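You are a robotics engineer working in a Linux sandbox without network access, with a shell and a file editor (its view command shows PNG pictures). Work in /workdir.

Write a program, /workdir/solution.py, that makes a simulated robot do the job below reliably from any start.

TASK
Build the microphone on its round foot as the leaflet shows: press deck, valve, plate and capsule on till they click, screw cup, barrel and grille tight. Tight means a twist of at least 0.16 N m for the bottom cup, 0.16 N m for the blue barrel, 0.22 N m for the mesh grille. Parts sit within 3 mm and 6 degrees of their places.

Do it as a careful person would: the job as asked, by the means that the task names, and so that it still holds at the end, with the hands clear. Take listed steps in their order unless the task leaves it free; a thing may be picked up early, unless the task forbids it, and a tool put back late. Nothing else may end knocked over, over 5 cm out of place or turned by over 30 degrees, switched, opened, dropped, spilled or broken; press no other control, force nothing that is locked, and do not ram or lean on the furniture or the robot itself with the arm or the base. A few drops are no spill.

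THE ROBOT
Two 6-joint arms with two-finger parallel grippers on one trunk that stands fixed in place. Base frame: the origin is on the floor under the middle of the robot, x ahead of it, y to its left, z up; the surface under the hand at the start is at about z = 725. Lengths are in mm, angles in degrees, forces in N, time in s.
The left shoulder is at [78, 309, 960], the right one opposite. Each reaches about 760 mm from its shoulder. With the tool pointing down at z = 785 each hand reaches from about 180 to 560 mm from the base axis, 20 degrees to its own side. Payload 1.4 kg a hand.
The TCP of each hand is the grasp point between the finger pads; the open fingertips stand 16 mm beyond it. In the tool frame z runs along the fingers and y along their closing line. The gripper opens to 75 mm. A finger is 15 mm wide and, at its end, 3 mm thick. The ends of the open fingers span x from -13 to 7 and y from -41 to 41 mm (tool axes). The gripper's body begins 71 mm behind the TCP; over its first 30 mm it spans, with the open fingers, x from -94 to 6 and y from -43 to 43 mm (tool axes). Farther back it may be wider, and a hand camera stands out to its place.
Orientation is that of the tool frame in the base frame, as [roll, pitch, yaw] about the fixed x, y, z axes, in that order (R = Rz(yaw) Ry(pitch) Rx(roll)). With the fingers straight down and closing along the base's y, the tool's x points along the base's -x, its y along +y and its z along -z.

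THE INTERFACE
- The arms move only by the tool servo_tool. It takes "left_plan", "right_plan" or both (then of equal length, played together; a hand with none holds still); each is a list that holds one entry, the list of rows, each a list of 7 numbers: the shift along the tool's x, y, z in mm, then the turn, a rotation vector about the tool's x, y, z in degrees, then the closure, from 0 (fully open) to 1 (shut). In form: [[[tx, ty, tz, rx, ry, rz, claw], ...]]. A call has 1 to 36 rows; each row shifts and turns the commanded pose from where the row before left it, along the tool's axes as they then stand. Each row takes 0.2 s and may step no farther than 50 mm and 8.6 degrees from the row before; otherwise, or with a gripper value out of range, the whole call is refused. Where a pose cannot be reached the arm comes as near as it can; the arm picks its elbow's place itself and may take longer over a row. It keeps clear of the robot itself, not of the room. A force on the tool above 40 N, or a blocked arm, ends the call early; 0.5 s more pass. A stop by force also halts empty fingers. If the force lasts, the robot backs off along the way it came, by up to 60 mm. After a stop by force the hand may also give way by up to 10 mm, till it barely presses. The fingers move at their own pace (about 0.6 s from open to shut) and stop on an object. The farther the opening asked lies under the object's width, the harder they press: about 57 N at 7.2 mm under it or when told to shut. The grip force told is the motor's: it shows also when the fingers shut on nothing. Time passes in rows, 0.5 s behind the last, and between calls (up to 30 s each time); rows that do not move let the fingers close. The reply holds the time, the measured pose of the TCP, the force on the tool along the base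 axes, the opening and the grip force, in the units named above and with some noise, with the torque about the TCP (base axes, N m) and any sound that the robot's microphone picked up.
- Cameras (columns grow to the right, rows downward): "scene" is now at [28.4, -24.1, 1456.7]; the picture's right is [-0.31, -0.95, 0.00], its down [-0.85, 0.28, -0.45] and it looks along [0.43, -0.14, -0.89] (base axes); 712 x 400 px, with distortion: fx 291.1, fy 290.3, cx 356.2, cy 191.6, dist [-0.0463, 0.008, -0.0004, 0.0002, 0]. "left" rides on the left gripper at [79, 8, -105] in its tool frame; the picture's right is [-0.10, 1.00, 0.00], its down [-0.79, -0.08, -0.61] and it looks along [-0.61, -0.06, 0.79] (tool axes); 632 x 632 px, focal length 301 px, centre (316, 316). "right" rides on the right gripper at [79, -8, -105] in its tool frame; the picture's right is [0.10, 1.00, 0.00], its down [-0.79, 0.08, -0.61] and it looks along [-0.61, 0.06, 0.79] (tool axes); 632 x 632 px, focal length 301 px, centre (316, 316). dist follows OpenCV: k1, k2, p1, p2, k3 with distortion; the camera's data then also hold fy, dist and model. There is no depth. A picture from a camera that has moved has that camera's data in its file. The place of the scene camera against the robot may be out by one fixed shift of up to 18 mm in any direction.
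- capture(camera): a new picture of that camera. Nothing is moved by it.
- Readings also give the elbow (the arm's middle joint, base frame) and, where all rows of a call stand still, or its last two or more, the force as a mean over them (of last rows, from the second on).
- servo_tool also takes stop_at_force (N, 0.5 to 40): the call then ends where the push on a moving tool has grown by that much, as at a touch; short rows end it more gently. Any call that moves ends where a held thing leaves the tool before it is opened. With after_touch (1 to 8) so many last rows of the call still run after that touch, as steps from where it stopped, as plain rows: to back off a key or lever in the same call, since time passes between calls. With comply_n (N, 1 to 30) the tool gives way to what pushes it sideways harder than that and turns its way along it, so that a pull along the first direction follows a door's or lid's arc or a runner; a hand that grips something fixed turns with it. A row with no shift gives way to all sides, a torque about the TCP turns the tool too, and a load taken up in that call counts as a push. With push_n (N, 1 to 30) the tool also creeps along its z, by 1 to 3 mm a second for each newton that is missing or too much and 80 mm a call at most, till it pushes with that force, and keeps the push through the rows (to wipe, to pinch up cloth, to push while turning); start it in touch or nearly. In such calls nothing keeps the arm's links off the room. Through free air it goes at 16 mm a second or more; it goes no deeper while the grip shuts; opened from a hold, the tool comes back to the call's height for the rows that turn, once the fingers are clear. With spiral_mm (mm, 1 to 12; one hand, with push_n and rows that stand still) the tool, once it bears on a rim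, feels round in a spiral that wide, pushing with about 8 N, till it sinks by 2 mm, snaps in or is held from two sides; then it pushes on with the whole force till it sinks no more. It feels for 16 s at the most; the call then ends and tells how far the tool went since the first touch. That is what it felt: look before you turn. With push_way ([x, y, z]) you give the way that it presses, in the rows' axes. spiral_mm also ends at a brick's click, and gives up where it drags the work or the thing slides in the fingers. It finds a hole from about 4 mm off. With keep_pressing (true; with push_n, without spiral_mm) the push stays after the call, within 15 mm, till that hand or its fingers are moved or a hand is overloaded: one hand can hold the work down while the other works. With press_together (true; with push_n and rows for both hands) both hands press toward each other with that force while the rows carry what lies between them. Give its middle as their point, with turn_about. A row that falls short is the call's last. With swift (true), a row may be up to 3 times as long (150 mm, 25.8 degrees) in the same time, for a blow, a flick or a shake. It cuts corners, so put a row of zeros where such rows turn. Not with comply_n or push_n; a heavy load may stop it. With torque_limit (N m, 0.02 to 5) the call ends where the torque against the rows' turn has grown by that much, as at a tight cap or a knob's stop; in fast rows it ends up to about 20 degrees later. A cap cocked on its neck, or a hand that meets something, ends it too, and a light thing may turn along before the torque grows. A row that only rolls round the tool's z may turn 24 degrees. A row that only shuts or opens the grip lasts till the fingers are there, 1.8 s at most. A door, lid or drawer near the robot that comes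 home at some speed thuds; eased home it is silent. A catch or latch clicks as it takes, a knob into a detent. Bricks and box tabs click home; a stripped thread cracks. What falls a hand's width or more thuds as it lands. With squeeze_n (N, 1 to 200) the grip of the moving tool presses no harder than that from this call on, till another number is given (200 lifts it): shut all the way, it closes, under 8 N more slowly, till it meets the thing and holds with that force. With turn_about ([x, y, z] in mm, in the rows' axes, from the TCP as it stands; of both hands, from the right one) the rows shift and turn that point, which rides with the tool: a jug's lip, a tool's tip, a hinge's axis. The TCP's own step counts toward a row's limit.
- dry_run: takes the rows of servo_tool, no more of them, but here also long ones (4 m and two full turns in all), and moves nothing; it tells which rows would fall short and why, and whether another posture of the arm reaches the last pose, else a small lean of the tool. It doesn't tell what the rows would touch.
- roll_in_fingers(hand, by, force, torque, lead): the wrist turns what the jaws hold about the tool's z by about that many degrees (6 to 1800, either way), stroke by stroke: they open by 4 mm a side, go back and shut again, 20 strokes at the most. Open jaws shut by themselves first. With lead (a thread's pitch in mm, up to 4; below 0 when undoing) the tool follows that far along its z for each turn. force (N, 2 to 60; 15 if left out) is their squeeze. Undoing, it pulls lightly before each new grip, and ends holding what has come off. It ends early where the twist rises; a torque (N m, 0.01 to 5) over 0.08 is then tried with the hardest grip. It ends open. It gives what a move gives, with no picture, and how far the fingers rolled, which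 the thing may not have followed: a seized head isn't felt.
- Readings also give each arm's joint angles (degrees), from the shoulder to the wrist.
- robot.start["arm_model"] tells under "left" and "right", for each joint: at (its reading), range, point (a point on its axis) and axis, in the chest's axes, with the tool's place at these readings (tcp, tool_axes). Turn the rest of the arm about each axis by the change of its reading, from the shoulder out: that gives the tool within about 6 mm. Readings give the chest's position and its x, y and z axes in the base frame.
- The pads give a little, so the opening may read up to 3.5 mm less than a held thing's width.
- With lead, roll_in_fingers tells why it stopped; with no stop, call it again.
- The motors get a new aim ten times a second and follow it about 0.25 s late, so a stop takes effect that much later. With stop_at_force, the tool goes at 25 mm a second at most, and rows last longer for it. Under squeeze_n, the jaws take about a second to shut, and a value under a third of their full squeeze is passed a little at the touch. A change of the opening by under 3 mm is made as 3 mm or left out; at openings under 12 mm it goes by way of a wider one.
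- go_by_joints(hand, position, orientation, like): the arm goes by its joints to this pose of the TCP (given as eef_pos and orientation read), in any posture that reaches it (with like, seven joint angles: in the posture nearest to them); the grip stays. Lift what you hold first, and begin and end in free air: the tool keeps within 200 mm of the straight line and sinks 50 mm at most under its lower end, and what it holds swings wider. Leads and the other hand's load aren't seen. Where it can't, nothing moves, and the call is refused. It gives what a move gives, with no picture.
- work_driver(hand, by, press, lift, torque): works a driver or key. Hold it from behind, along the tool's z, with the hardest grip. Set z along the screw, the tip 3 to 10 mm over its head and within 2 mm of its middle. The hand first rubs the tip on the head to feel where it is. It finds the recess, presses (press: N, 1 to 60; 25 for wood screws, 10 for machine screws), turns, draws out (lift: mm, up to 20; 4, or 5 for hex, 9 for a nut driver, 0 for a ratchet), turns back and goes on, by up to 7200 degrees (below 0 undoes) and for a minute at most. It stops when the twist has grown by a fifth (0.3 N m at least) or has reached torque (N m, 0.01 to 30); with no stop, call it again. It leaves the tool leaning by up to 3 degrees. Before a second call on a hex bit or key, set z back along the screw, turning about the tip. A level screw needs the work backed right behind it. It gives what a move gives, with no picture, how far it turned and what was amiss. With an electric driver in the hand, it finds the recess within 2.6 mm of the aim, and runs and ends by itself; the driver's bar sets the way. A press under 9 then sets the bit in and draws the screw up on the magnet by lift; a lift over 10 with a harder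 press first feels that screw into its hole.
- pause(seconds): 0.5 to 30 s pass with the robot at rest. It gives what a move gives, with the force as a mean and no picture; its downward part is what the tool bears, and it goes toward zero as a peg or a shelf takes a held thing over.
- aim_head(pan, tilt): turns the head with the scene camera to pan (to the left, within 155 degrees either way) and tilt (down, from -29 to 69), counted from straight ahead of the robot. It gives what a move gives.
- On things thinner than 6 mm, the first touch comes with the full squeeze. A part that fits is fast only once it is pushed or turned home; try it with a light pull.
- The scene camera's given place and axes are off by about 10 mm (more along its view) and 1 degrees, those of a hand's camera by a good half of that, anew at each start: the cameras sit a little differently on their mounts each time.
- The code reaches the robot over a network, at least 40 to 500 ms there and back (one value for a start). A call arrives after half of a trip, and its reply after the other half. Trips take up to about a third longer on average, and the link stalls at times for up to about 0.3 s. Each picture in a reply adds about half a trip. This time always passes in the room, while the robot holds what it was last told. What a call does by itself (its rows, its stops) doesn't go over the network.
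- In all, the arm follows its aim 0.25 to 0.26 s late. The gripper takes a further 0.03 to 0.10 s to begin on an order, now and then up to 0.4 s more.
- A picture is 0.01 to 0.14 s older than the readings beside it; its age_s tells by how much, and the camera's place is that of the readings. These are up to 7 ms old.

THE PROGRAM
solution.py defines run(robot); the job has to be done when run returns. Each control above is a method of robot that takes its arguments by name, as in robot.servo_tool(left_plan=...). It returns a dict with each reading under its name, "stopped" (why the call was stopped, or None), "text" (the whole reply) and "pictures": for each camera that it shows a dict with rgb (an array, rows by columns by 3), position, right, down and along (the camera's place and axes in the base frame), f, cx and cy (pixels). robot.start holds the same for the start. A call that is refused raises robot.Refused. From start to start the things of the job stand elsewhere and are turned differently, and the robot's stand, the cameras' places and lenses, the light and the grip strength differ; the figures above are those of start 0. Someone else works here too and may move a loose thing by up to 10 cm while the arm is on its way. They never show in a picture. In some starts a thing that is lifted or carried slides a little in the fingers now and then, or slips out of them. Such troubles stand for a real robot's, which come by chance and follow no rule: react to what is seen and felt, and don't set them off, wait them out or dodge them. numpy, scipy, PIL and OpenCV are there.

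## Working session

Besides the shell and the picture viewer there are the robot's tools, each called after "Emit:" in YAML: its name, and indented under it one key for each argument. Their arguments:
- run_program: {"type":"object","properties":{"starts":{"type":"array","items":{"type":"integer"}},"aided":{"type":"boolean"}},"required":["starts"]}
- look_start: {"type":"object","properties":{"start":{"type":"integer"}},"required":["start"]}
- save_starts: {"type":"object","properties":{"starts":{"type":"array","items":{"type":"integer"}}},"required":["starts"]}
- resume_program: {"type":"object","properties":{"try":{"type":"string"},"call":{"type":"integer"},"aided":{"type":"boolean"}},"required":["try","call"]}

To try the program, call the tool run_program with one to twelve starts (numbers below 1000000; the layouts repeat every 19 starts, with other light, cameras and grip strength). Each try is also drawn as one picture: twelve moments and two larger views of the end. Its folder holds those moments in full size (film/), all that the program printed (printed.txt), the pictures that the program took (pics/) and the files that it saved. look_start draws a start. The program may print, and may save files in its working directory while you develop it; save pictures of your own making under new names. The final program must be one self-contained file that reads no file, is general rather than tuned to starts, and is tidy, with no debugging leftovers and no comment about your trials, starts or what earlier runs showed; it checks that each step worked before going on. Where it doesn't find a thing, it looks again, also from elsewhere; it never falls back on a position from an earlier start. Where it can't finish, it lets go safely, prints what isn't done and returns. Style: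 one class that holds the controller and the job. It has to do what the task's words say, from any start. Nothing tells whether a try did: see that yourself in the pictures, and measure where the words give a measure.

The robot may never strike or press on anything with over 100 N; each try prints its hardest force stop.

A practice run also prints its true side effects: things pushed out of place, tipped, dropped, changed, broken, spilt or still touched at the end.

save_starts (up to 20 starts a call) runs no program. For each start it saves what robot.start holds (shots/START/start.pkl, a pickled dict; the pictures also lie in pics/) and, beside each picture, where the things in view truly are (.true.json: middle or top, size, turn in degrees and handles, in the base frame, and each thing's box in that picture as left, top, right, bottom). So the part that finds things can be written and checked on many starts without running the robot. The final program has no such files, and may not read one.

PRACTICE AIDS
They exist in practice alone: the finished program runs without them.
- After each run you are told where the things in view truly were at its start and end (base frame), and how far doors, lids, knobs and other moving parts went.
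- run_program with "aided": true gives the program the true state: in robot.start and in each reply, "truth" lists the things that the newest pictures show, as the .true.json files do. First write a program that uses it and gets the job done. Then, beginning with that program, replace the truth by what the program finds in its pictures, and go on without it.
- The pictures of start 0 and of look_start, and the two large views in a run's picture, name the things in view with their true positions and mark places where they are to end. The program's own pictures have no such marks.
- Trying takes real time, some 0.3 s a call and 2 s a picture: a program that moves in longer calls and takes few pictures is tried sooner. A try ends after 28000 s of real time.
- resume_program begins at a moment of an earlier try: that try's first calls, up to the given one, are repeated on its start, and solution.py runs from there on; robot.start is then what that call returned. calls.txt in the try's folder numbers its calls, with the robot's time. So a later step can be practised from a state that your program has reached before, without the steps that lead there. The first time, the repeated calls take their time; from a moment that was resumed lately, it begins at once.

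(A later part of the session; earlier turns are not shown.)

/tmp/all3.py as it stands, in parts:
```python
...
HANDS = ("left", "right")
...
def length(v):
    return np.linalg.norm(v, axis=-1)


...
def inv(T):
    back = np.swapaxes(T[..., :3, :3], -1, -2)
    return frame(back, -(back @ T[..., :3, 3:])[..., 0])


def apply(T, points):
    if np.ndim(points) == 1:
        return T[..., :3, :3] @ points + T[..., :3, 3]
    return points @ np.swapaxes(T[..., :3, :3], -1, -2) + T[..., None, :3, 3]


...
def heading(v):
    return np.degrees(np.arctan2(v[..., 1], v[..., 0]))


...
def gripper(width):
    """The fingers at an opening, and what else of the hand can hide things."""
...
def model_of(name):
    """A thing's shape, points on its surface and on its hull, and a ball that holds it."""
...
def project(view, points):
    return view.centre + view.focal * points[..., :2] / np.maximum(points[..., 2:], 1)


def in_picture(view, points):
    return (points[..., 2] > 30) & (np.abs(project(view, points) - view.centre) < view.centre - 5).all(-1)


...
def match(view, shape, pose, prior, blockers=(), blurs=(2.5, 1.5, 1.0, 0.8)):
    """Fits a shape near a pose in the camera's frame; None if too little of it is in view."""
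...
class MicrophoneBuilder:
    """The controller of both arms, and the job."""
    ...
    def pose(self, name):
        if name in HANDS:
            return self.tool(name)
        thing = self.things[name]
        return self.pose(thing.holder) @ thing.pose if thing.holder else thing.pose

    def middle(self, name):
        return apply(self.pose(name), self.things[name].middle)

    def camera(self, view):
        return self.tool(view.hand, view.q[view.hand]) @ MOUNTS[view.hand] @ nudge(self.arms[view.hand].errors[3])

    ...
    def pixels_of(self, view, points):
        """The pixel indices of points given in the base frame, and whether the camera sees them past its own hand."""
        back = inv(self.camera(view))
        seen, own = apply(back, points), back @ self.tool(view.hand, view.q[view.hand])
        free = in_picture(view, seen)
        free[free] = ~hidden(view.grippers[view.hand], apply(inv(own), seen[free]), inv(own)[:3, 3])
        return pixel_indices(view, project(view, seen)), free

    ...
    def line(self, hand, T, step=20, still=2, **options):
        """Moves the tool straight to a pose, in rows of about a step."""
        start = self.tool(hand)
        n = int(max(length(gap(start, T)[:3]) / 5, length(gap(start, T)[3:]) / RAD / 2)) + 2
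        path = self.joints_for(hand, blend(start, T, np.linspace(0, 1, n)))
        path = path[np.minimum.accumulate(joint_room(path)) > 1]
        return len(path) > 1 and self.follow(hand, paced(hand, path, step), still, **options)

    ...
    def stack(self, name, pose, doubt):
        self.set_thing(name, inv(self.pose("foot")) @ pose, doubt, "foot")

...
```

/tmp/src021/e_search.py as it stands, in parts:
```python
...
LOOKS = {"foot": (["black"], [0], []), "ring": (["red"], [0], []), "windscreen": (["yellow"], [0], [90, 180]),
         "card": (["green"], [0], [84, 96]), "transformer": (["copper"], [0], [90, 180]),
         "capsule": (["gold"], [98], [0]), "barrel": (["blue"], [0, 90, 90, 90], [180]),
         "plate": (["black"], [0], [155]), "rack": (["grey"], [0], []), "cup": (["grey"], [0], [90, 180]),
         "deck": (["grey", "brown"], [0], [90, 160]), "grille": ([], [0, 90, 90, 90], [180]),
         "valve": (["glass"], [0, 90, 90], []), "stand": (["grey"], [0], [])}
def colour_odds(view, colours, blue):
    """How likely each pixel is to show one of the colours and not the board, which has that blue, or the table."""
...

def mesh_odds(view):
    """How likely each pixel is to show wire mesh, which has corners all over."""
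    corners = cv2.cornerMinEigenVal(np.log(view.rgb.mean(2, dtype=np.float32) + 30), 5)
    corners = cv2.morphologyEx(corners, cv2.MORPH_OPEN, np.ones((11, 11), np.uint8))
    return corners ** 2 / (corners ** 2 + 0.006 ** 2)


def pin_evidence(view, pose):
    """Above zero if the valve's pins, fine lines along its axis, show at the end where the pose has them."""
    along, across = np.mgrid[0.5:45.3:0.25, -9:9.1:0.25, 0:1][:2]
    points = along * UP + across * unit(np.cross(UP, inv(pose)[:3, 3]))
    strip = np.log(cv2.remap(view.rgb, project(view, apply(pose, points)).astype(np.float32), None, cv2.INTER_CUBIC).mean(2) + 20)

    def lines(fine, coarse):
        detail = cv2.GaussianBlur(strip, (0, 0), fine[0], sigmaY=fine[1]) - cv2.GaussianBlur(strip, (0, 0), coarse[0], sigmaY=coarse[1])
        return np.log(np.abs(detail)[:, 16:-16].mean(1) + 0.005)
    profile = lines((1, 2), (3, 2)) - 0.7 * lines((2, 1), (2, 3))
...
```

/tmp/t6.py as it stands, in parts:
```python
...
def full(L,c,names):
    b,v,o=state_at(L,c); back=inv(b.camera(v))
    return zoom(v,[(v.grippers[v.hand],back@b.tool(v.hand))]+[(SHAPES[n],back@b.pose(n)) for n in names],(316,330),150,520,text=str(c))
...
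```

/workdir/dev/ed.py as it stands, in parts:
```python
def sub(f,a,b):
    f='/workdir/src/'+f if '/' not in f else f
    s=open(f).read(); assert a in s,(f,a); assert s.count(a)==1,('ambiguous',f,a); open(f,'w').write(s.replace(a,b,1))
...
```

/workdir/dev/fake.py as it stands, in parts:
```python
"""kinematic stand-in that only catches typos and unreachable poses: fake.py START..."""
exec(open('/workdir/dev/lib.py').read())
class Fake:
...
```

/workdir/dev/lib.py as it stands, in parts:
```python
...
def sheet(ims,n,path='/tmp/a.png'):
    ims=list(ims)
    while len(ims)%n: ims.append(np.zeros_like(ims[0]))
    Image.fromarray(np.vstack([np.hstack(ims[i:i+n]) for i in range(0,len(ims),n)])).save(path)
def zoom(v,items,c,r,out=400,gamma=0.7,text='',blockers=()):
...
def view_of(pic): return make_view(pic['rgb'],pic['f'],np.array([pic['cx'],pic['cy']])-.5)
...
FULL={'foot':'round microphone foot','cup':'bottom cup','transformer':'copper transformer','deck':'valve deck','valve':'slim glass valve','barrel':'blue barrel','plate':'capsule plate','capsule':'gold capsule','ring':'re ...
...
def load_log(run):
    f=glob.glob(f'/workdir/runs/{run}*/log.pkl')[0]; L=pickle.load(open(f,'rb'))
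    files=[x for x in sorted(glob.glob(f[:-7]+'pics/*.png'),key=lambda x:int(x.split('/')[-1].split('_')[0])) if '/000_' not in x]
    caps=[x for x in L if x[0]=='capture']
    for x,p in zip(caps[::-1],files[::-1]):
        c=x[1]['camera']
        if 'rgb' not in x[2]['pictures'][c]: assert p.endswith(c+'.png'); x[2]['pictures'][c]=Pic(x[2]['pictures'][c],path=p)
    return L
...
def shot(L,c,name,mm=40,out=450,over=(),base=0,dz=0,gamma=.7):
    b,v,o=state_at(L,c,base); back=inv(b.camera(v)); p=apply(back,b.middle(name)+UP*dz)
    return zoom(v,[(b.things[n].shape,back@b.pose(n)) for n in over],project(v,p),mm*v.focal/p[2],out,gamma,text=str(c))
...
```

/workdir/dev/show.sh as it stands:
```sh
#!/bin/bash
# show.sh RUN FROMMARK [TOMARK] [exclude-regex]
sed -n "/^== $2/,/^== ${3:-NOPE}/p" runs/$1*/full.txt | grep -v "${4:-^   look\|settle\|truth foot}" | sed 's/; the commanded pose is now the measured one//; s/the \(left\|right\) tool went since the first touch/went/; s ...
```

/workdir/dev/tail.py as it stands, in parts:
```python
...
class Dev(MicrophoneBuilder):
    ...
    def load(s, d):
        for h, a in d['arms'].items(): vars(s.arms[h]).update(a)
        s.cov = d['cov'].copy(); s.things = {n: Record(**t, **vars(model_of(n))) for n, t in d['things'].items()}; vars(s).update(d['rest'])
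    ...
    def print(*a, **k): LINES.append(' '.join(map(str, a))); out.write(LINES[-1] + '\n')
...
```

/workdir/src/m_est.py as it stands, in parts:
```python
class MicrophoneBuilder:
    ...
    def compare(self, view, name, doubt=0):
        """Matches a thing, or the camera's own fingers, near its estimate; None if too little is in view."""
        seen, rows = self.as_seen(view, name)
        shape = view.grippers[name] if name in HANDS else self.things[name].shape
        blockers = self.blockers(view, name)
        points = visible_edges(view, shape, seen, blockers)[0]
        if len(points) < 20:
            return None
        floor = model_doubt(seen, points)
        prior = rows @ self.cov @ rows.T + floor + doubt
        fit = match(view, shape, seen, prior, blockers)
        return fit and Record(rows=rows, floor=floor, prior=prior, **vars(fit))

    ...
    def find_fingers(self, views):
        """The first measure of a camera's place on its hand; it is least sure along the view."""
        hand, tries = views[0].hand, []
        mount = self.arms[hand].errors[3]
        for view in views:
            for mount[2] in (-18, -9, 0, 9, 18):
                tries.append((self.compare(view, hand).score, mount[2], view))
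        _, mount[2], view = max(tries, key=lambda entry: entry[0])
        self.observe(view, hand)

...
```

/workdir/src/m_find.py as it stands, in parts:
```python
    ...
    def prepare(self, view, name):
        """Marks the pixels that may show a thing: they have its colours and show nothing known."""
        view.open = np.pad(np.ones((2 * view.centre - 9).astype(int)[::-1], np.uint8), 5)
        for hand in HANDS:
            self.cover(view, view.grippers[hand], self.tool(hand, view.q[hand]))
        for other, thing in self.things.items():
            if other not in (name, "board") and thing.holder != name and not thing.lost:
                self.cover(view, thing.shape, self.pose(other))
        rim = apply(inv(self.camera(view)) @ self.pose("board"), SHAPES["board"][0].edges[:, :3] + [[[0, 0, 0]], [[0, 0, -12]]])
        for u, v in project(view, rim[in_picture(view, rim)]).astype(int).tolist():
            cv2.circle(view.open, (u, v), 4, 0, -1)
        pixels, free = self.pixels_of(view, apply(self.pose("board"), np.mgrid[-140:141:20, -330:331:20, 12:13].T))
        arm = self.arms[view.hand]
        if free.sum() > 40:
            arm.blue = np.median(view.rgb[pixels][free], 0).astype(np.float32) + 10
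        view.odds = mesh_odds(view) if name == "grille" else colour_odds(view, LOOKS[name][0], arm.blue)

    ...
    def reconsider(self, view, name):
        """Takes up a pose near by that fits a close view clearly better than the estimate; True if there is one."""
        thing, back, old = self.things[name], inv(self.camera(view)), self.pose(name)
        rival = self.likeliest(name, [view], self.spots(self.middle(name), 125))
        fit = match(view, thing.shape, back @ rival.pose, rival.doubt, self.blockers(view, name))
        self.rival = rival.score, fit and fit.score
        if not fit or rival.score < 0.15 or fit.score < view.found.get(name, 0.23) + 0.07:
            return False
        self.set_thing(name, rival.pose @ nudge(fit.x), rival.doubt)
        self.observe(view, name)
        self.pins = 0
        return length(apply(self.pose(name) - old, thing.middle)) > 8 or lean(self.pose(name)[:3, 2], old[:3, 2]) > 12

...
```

View /tmp/a.png

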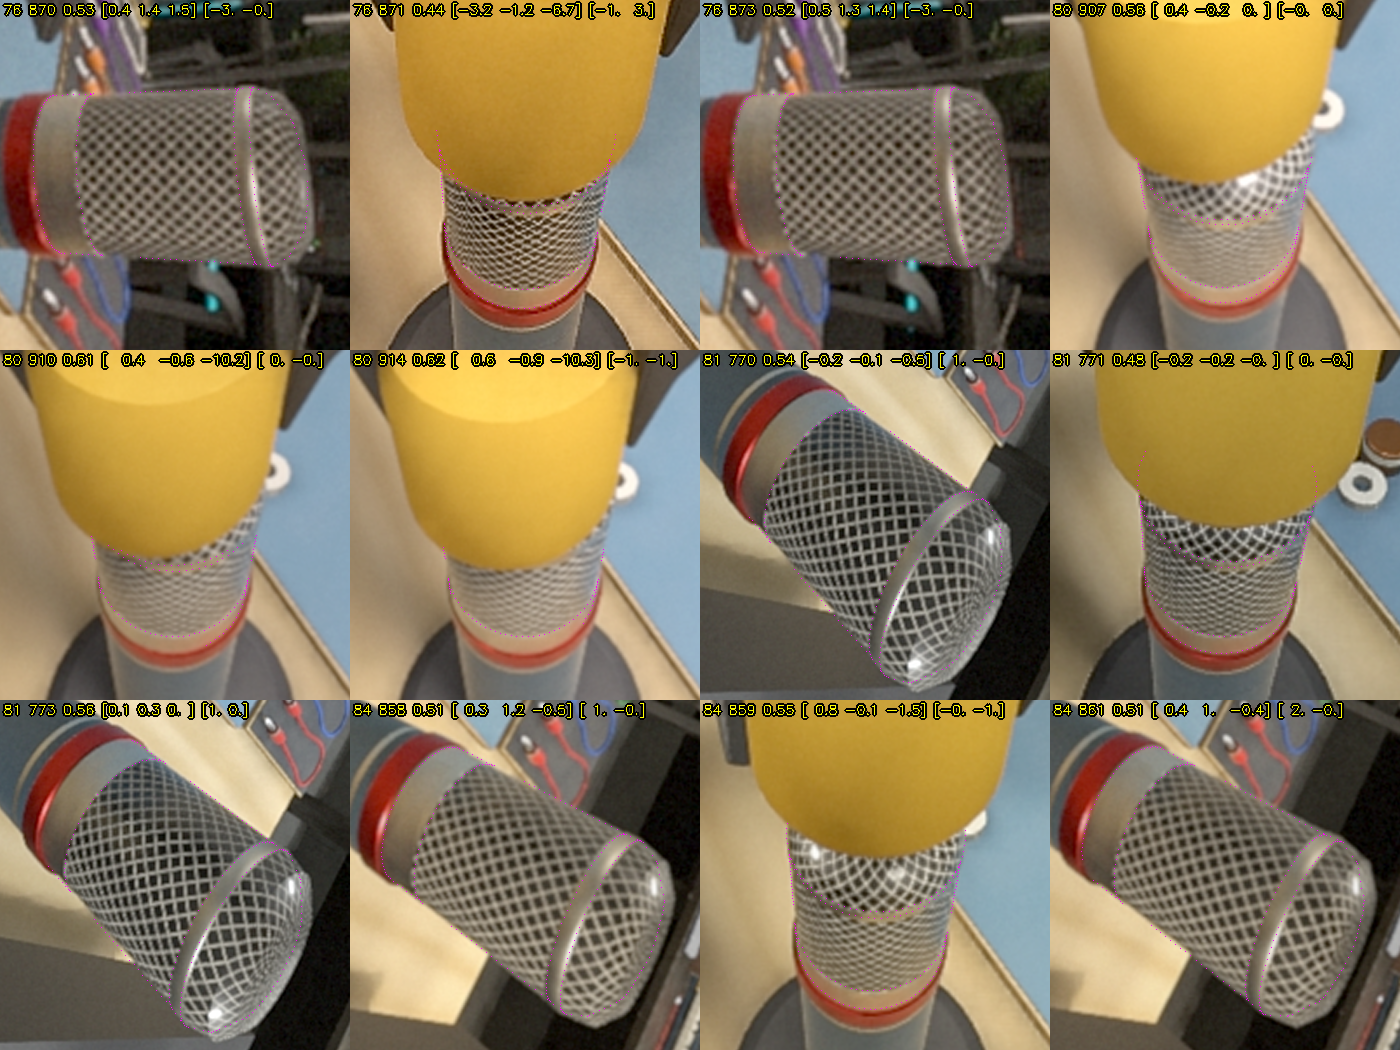

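```bash
cd /workdir; cat > /tmp/e1.py <<'E'
import sys; sys.path.insert(0,'/workdir/dev')
from ed import *
sub('e_search.py','''def mesh_odds(view):
    """How likely each pixel is to show wire mesh, which has corners all over."""
    corners = cv2.cornerMinEigenVal(np.log(view.rgb.mean(2, dtype=np.float32) + 30), 5)
    corners = cv2.morphologyEx(corners, cv2.MORPH_OPEN, np.ones((11, 11), np.uint8))
    return corners ** 2 / (corners ** 2 + 0.006 ** 2)
''','''def mesh_odds(view):
    """How likely each pixel is to show wire mesh, which has corners all over."""
    corners = cv2.cornerMinEigenVal(np.log(view.rgb.mean(2, dtype=np.float32) + 30), 5)
    corners = cv2.morphologyEx(corners, cv2.MORPH_OPEN, np.ones((11, 11), np.uint8))
    return corners ** 2 / (corners ** 2 + 0.006 ** 2)


def view_for(view, name):
    """The view in which to seek a thing: for the grille, the mesh is painted over, as any outline would fit its wires."""
    if name != "grille":
        return view
    odds = mesh_odds(view)
    paint = cv2.erode(odds, np.ones((3, 3), np.uint8))[..., None]
    rgb = np.uint8(view.rgb * (1 - paint) + paint * np.float32([120, 40, 160]))
    return Record(**{**vars(view), "rgb": rgb, "maps": {}, "odds": odds})
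''')
sub('m_est.py','fit = match(view, shape, seen, prior, blockers)','fit = match(view_for(view, name), shape, seen, prior, blockers)')
sub('m_find.py','''        view.odds = mesh_odds(view) if name == "grille" else colour_odds(view, LOOKS[name][0], arm.blue)''','''        if name != "grille":
            view.odds = colour_odds(view, LOOKS[name][0], arm.blue)''')
sub('m_find.py','''        for view in views:
            self.prepare(view, name)
''','''        views = [view_for(view, name) for view in views]
        for view in views:
            self.prepare(view, name)
''')
sub('m_find.py','fit = match(view, thing.shape, back @ rival.pose','fit = match(view_for(view, name), thing.shape, back @ rival.pose')
E
cat dev/ed.py; python /tmp/e1.py; W=190 dev/show.sh 022_start78 deck_done card_held "settle\|truth foot" | head -40; grep -h "found" runs/022_start78/full.txt | head -1; grep -h "truth foot" runs/022_start78/full.txt | cut -c1-120 | uniq | head -30
```

```text
def sub(f,a,b):
    f='/workdir/src/'+f if '/' not in f else f
    s=open(f).read(); assert a in s,(f,a); assert s.count(a)==1,('ambiguous',f,a); open(f,'w').write(s.replace(a,b,1))
def between(f,a,z,b):
    f='/workdir/src/'+f if '/' not in f else f
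    s=open(f).read(); i=s.index(a); j=s.index(z,i) if z else len(s); open(f,'w').write(s[:i]+b+s[j:])
== deck_done call 307 t 541.5
 plan valve 2.6s right rank 2 slant 98 steep 1 open 40 cost 28 -> LIE 260,-318
 look 310 r right 0.68/4/0.0 ring 0.77/4/1.4 valve 0.26/8/0.0!
 reconsider valve True was 0.00 rival [0.27 0.33] shift [124.45 4.85 0.07] turn 7
 pins 0.32 True
 plan valve 1.6s right rank 2 slant -68 steep 23 open 32 cost 53 -> LIE 260,-362
 look 312 r right 0.69/7/0.0 valve 0.25/7/0.0!
 reconsider valve False was 0.00 rival [0.24 0.29] shift [0. 0. 0.] turn 0
Trouble: the valve isn't where it was.
TROUBLE 312 RuntimeError("the valve isn't where it was") lose:1466 < sight:1459 < approach:1472 < fetch:1922
== trouble312 call 312 t 554.4
 found valv26 E555
 plan valve 1.9s right rank 2 slant 105 steep 25 open 40 cost 36 -> LIE 260,-318
 look 323 r right 0.71/7/0.0 valve 0.23/11/0.0!
 reconsider valve False was 0.00 rival [0.23 0.19] shift [0. 0. 0.] turn 0
Trouble: the valve isn't where it was.
TROUBLE 323 RuntimeError("the valve isn't where it was") lose:1466 < sight:1459 < approach:1472 < fetch:1922
== trouble323 call 323 t 573.7
 found valv26 E534
 plan valve 2.9s right rank 1 slant 90 steep 0 open 40 cost 23 -> LIE 260,-318
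 look 331 r right 0.72/4/0.0 ring 0.78/10/2.0 valve 0.25/2/0.0!
 reconsider valve False was 0.00 rival [0.26 0.29] shift [0. 0. 0.] turn 0
Trouble: the valve isn't where it was.
TROUBLE 331 RuntimeError("the valve isn't where it was") lose:1466 < sight:1459 < approach:1472 < fetch:1922
== trouble331 call 331 t 588.9
> SKIP valve KeyError('too many troubles')
 plan card 0.1s left rank 0 slant 8 steep 8 open 24 cost 24 fit
 look 334 l left 0.84/4/0.0 barre 0.64/24/2.0 card 0.61/15/2.4
 look 336 l left 0.86/4/0.0 barre 0.64/21/1.6 card 0.69/17/0.4
 grip l (0.0, 200) 1.1 51.2 t 606.6
 look 345 l left 0.75/16/0.0 barre 0.65/11/1.1 card 0.66/4/2.1
 truth card [458.0, 248.0, 822.0] yaw -90.0 tilt 3 [792.0, 852.0] {} | est [455.17 252.95 821.52] tilt 4.3
== card_held call 345 t 608.6
   found foot39 ring34 wind42 card30 tran40 caps32 barr23 plat44 rack33 cup36 deck41 gril30 valv28 E536 stan46
   truth foot [281.0, -32.0, 749.0] yaw -155.0 tilt 0 [725.0, 774.0] {} | est [280.14 -29.19 749.48] tilt 0.1
   truth foot [281.0, -32.0, 750.0] yaw -155.0 tilt 0 [725.0, 774.0] {} | est [281.24 -31.29 749.44] tilt 0.2
   truth foot [281.0, -32.0, 749.0] yaw -155.0 tilt 0 [725.0, 774.0] {} | est [280.48 -32.39 749.45] tilt 0.2
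   truth foot [281.0, -32.0, 749.0] yaw -155.0 tilt 0 [725.0, 774.0] {} | est [280.2  -31.77 749.45] tilt 0.2
   truth foot [281.0, -32.0, 749.0] yaw -155.0 tilt 0 [725.0, 774.0] {} | est [280.78 -31.4  749.44] tilt 0.3
   truth foot [281.0, -32.0, 749.0] yaw -155.0 tilt 0 [725.0, 774.0] {} | est [280.96 -31.39 749.44] tilt 0.3
   truth foot [282.0, -32.0, 749.0] yaw -157.0 tilt 0 [725.0, 774.0] {} | est [281.22 -30.44 749.41] tilt 0.3
   truth foot [282.0, -32.0, 749.0] yaw -157.0 tilt 0 [725.0, 774.0] {} | est [281.62 -30.75 749.4 ] tilt 0.3
   truth foot [282.0, -32.0, 749.0] yaw -157.0 tilt 0 [725.0, 774.0] {} | est [282.27 -30.8  749.4 ] tilt 0.3
   truth foot [282.0, -32.0, 749.0] yaw -157.0 tilt 0 [725.0, 774.0] {} | est [281.37 -28.58 747.03] tilt 0.3
   truth foot [282.0, -32.0, 749.0] yaw -157.0 tilt 0 [725.0, 774.0] {} | est [281.61 -28.77 747.09] tilt 0.3
   truth foot [282.0, -32.0, 749.0] yaw -157.0 tilt 0 [725.0, 774.0] {} | est [282.82 -29.76 747.64] tilt 0.3
   truth foot [282.0, -32.0, 750.0] yaw -157.0 tilt 0 [725.0, 775.0] {} | est [282.4  -29.29 747.75] tilt 0.3
   truth foot [282.0, -32.0, 750.0] yaw -157.0 tilt 0 [725.0, 774.0] {} | est [282.21 -29.61 747.71] tilt 0.3
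   truth foot [282.0, -32.0, 749.0] yaw -157.0 tilt 0 [725.0, 774.0] {} | est [282.06 -29.77 747.69] tilt 0.3
   truth foot [282.0, -32.0, 749.0] yaw -158.0 tilt 0 [725.0, 774.0] {} | est [281.93 -29.84 747.65] tilt 0.3
   truth foot [282.0, -32.0, 749.0] yaw -158.0 tilt 0 [725.0, 774.0] {} | est [282.1  -30.71 747.55] tilt 0.3
   truth foot [263.0, -105.0, 749.0] yaw 118.0 tilt 0 [725.0, 774.0] {} | est [282.14 -30.72 747.53] tilt 0.3
```

```bash
cd /workdir; cat > /tmp/c14.py <<'E'
import sys,re; sys.path.insert(0,'/workdir/dev'); sys.path.insert(0,'/tmp')
from lib import *
L=load_log('022_start78')
M=pickle.load(open('/workdir/runs/022_start78/marks.pkl','rb')); st=M['surveyed']; T=st['truth']
b=MicrophoneBuilder.__new__(MicrophoneBuilder); b.arms={h:Record(**a) for h,a in st['arms'].items()}
b.cov=st['cov'].copy(); b.things={n:Record(**t,**vars(model_of(n))) for n,t in st['things'].items()}; vars(b).update(st['rest'])
print(T[FULL['valve']], b.middle('valve'), b.middle('stand'), b.pose('board')[:3,3])
caps=[i for i,x in enumerate(L[:st['call']+1]) if x[0]=='capture']; ims=[]
for i in caps:
    v=view_of(dict(L[i][2]['pictures'][L[i][1]['camera']],rgb=L[i][2]['pictures'][L[i][1]['camera']]['rgb'])); v.hand=L[i][1]['camera']; v.q={h:a['q'] for h,a in L[i][3]['arms'].items()}; v.grippers={h:gripper(75.) for h in HANDS}
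    back=inv(b.camera(v)); q=apply(back,np.array(T[FULL['valve']]['centre']))
    if in_picture(v,q) and length(q)<400: ims.append(zoom(v,[],project(v,q),60*v.focal/q[2],350,text=f'{i} {length(q):.0f}'))
ims+=[shot(L,c,'valve',60,350,['valve']) for c in (310,312,323,331)]
sheet(ims,4)
E
OMP_NUM_THREADS=1 python /tmp/c14.py; W=170 dev/show.sh 022_start78 grille_done NOPE "settle\|^   look" | head -70
```

```text
{'name': 'slim glass valve', 'centre': [463.0, 181.0, 746.0], 'size': [18.0, 18.0, 42.0], 'yaw': -30.0, 'tilt': 90, 'foot_top_z': [735.0, 756.0]} [ 519.02 -349.96  733.1 ] [454.96 111.36 741.  ] [573.81  23.21 725.  ]
== grille_done call 826 t 1434.8
 plan windscreen 0.9s right rank 0 slant 15 steep 15 open 75 cost 15 fit
 SLIDE windscreen [ 2.89 -10.83 -2.07] [-0.23 0.57 0. ]
 grip r (52, 200) 52.5 1.7 t 1455.5
 truth windscreen [361.0, -244.0, 807.0] yaw -36.0 tilt 1 [780.0, 835.0] {} | est [ 366.47 -242.65 804.18] tilt 1.6
== windscreen_held call 840 t 1457.5
 watch left True 0.5s dist 187 slope 13 bearing -85 q [-14.66 35.5 21.91 43.11 -66.25 -38.85]
 SLIDE windscreen [ 2.43 -1.34 -0.69] [-0.3 0.51 0.07]
 SLIDE windscreen [ 8.37 -6.52 -0.79] [-1.04 0. 0.25]
 SLIDE windscreen [-0.22 0.03 0.83] [ 0.06 5.26 -0.16]
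 ! 856 servo_tool 1483.3 {'row3': 'the held thing left the tool'}
 rel dipped windscreen [-2.57 -4.04 11.52] tilt [ 2.16 -3.53] t 1489.1 F [-0.4 -2.9 -0.4] [-0.04, 0.02, 0.02] w 57.4
 rel dipped windscreen [ 0.11 -0.07 34.43] tilt [-0.01 -1.1 ] t 1499.8 F [-0.7 -0.4 0.4] [0.01, -0.01, -0.01] w 57.4
 rel entered windscreen [ 1.07 1.47 29.54] tilt [-0.05 -0.44] t 1501.6 F [3.1 2.6 0.6] [-0.01, 0.06, 0.03] w 57.4
== windscreen_in call 871 t 1501.6
 rel pre-wiggle windscreen [-1.02 -2.32 18.63] tilt [0.57 1.55] t 1506.9 F [-0.2 -0.3 9.5] [-0.13, -0.21, -0.05] w 57.4
 rel wiggled windscreen [-1.64 -2.47 18.68] tilt [0.74 1.59] t 1511.1 F [-0.9 -0.3 7.4] [-0.16, -0.2, -0.05] w 57.4
 grip r (72,) 72.3 0.1 t 1513.0
Trouble: the windscreen isn't to be seen in its fit.
TROUBLE 879 RuntimeError("the windscreen isn't to be seen in its fit") lose:1466 < release:1772 < release:2144 < mount:1814
== trouble879 call 879 t 1514.8
 watch left True 0.1s dist 187 slope 12 bearing -85 q [-14.84 35.63 21.65 43.03 -66.13 -38.76]
 watch right True 0.2s dist 217 slope 17 bearing 35 q [ 70.28 -26.27 40.17 41.23 -43.56 31.72]
 found wind36
 plan windscreen 4.3s right rank 0 slant -45 steep 45 open 75 cost 35 -> up 260,-320
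 ! 900 servo_tool 1556.1 {'row1': 'the held thing left the tool'}
 grip r (52, 200) 51.5 2.2 t 1556.1
 grip r (75,) 74.6 0.1 t 1571.2
 plan windscreen 1.2s right rank 0 slant 8 steep 8 open 75 cost 12 fit
 ! 921 servo_tool 1592.3 {'row1': 'the held thing left the tool'}
 grip r (52, 200) 52.0 2.2 t 1592.3
 SLIDE windscreen [-7.24 2.07 21.64] [-0.52 -4. 0.07]
 truth windscreen [261.0, -317.0, 808.0] yaw 14.0 tilt 1 [781.0, 835.0] {} | est [ 269.1 -327.61 786.82] tilt 3.9
== windscreen_held call 923 t 1594.3
Trouble: the right hand can't reach the seat of the windscreen.
TROUBLE 923 RuntimeError("the right hand can't reach the seat of the windscreen") work_postures:1595 < bring:1610 < bring:2125 < mount:1801
== trouble923 call 923 t 1594.3
 grip r (75,) 74.9 0.1 t 1606.5
 SLIDE windscreen [-8.33 12.45 -2.02] [-0.08 -0.26 0. ]
 plan windscreen 1.4s right rank 0 slant -15 steep 15 open 75 cost 12 fit
 grip r (52, 200) 52.5 2.2 t 1623.3
 SLIDE windscreen [-1.27 -1.46 0.89] [-1.25 -0.53 -0.34]
 truth windscreen [252.0, -304.0, 808.0] yaw 15.0 tilt 1 [780.0, 835.0] {} | est [ 254. -305.88 803.79] tilt 2.0
== windscreen_held call 944 t 1625.2
 watch left True 0.3s dist 225 slope -3 bearing -100 q [-14.05 28.88 8.46 49.13 -73.78 28.17]
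 rel dipped windscreen [-1.56 -0.79 36.33] tilt [ 0.44 -0.53] t 1657.4 F [-1. -3.7 1. ] [0.02, 0.01, -0.06] w 52.5
 rel pre-wiggle windscreen [-1.05 -1.34 33.19] tilt [0.39 0.59] t 1660.4 F [1.1 0.6 2.5] [-0.04, 0.09, -0.01] w 52.3
 rel wiggled windscreen [ 0.34 -0.06 24.18] tilt [ 0.01 -0.61] t 1664.5 F [1.4 2.7 1.4] [0.02, 0.02, 0.01] w 59.0
 SLIDE windscreen [ 2.46 0.36 -5.15] [ 2.35 -1.3 0.67]
 SLIDE windscreen [ 1.28 0.97 -2.64] [-2.3 -3.37 -0.79]
 rel entered windscreen [ 0.72 1.21 32.81] tilt [-4.54 -1.64] t 1664.5 F [1.4 2.7 1.4] [0.02, 0.02, 0.01] w 59.0
== windscreen_in call 964 t 1664.5
 rel pre-wiggle windscreen [-0.37 0.15 -0.08] tilt [ 0.48 -0.24] t 1670.0 F [ 0.7 -0.5 7.6] [0.06, 0.08, 0.02] w 59.0
 rel wiggled windscreen [-0.67 0.02 0.31] tilt [ 0.59 -0.23] t 1674.2 F [ 0.4 -0.7 6.9] [0.08, 0.13, 0.01] w 58.9
 grip r (72,) 71.8 0.0 t 1676.2
 rel left windscreen [-0.45 -0.39 0.39] tilt [-0.25 0.51] t 1677.9
 truth windscreen [282.0, -33.0, 931.0] yaw -139.0 tilt 0 [904.0, 958.0] {} | est [281.91 -30.99 929.55] tilt 0.7
 truth foot [282.0, -32.0, 749.0] yaw -158.0 tilt 0 [725.0, 774.0] {} | est [282.1 -30.71 747.55] tilt 0.3
 top press windscreen
 lean 10 True [274.5 -41.03 949.86] [-0.8 0.1 1.6] [0.0, 0.04, 0.0]
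 lean 14 True [274.57 -41.49 929.09] [0. 2.6 7.4] [-0.37, 0.09, -0.06]
 lean 18 True [272.43 -34.75 920.12] [ 0.2 5.1 21.2] [-1.21, 0.26, -0.06]
 ! 990 servo_tool 1710.4 {'heard': 'thud'}
 grip r (75,) 74.9 0.1 t 1710.4
 rel topped windscreen [-0. 0. 0.39] tilt [0. 0.] t 1710.4
 truth windscreen [298.0, 90.0, 759.0] yaw -27.0 tilt 131 [713.0, 805.0] {} | est [281.39 -30.8 929.54] tilt 0.4
 truth foot [263.0, -105.0, 749.0] yaw 118.0 tilt 0 [725.0, 774.0] {} | est [282.14 -30.72 747.53] tilt 0.3
== windscreen_left call 991 t 1710.4
== windscreen_done call 991 t 1710.4
> missing ['valve', 'card']
```

View /tmp/a.png

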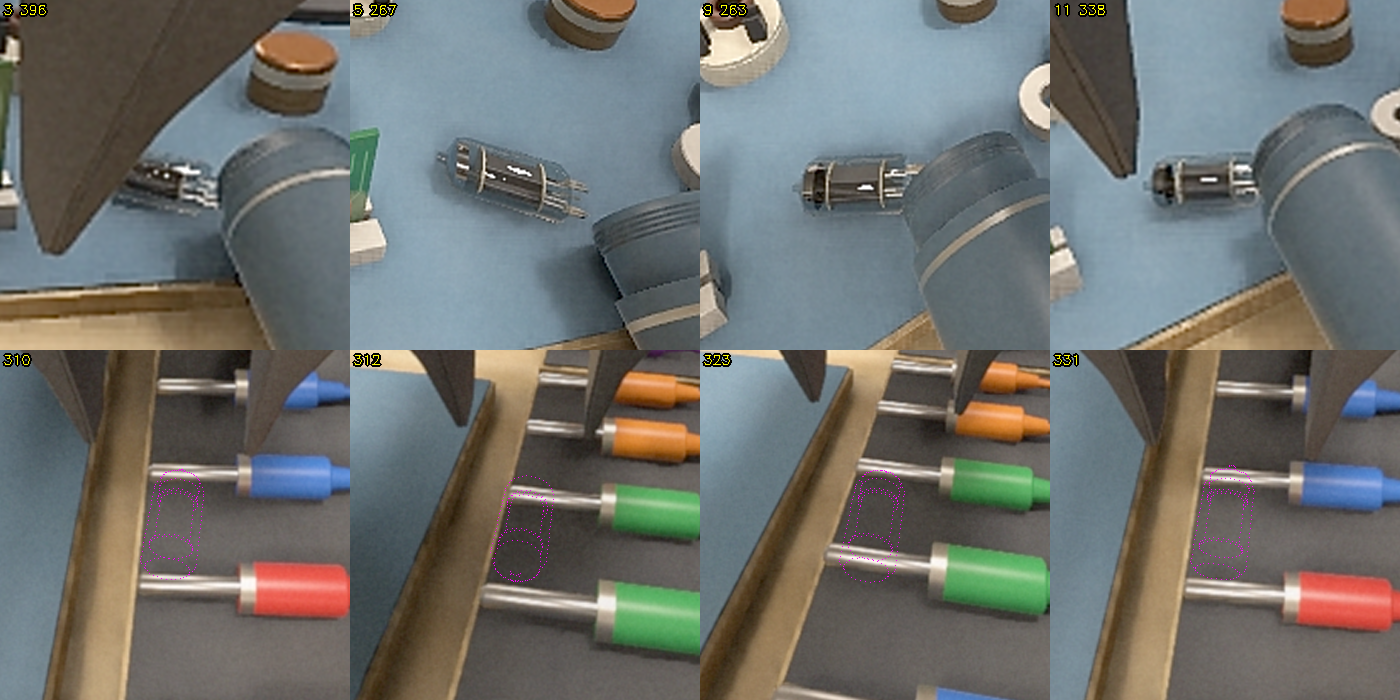

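```bash
cd /workdir; cat > /tmp/c15.py <<'E'
import sys,re; sys.path.insert(0,'/workdir/dev'); sys.path.insert(0,'/tmp')
from lib import *
def surveyed_run(run):
    L=load_log(run); M=pickle.load(open(glob.glob(f'/workdir/runs/{run}/marks.pkl')[0],'rb')); st=M['surveyed']; T=st['truth']
    b=MicrophoneBuilder.__new__(MicrophoneBuilder); b.arms={h:Record(**a) for h,a in st['arms'].items()}; b.handled=set()
    b.cov=st['cov'].copy(); b.things={n:Record(**t,**vars(model_of(n))) for n,t in st['things'].items()}; vars(b).update(st['rest'])
    views=[]
    for i in [i for i,x in enumerate(L[:st['call']+1]) if x[0]=='capture']:
        pic=L[i][2]['pictures'][L[i][1]['camera']]; v=view_of(dict(pic,rgb=pic['rgb'])); v.hand=L[i][1]['camera']; v.q={h:a['q'] for h,a in L[i][3]['arms'].items()}; v.grippers={h:gripper(75.) for h in HANDS}; views.append(v)
    return b,views,T
if __name__=='__main__':
  ims=[]
  for run in ('022_start77','022_start78','022_start79','022_start80','022_start82','022_start84'):
    b,views,T=surveyed_run(run); B=b.pose('board'); print(run,B[:3,3],heading(B[:3,0]))
    g=np.stack(np.meshgrid(np.arange(250,-400,-2.),np.arange(600,-600,-2.),[0],indexing='ij'),-1)[:,:,0]
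    G=apply(B,g); im=np.zeros((*g.shape[:2],3),np.uint8); best=np.full(g.shape[:2],1e9)
    for v in views:
        pix,free=b.pixels_of(v,G); d=length((G-b.camera(v)[:3,3])[...,:2]); k=free&(d<best); im[k]=v.rgb[pix][k]; best[k]=d[k]
    for x in range(-300,201,100): cv2.line(im,(0,(250-x)//2),(600,(250-x)//2),(255,255,0),1)
    for y in range(-500,501,100): cv2.line(im,((600-y)//2,0),((600-y)//2,325),(255,255,0),1)
    ims.append(im)
  sheet(ims,2)
E
OMP_NUM_THREADS=1 python /tmp/c15.py
```

```text
022_start77 [574.89 -33.02 725.  ] 0.17829624344278755
022_start78 [573.81  23.21 725.  ] 0.7461442895477799
022_start79 [522.7   18.99 725.  ] -0.16482316373226738
022_start80 [522.41 -27.63 725.  ] -0.0700129007762624Traceback (most recent call last):
  File "/tmp/c15.py", line 14, in <module>
    b,views,T=surveyed_run(run); B=b.pose('board'); print(run,B[:3,3],heading(B[:3,0]))
              ~~~~~~~~~~~~^^^^^
  File "/tmp/c15.py", line 4, in surveyed_run
    L=load_log(run); M=pickle.load(open(glob.glob(f'/workdir/runs/{run}/marks.pkl')[0],'rb')); st=M['surveyed']; T=st['truth']
  File "/workdir/dev/lib.py", line 67, in load_log
    f=glob.glob(f'/workdir/runs/{run}*/log.pkl')[0]; L=pickle.load(open(f,'rb'))
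      ~~~~~~~~~~~~~~~~~~~~~~~~~~~~~~~~~~~~~~~~~~^^^
IndexError: list index out of range
```

```bash
cd /workdir; sed -i "s/022_start82/022_start86/" /tmp/c15.py; OMP_NUM_THREADS=1 python /tmp/c15.py
```

```text
022_start77 [574.89 -33.02 725.  ] 0.17829624344278755
022_start78 [573.81  23.21 725.  ] 0.7461442895477799
022_start79 [522.7   18.99 725.  ] -0.16482316373226738
022_start80 [522.41 -27.63 725.  ] -0.0700129007762624
022_start86 [575.82 -30.95 725.  ] 0.4831929452022856
022_start84 [523.32 -31.4  725.  ] 0.6014884549330226
```

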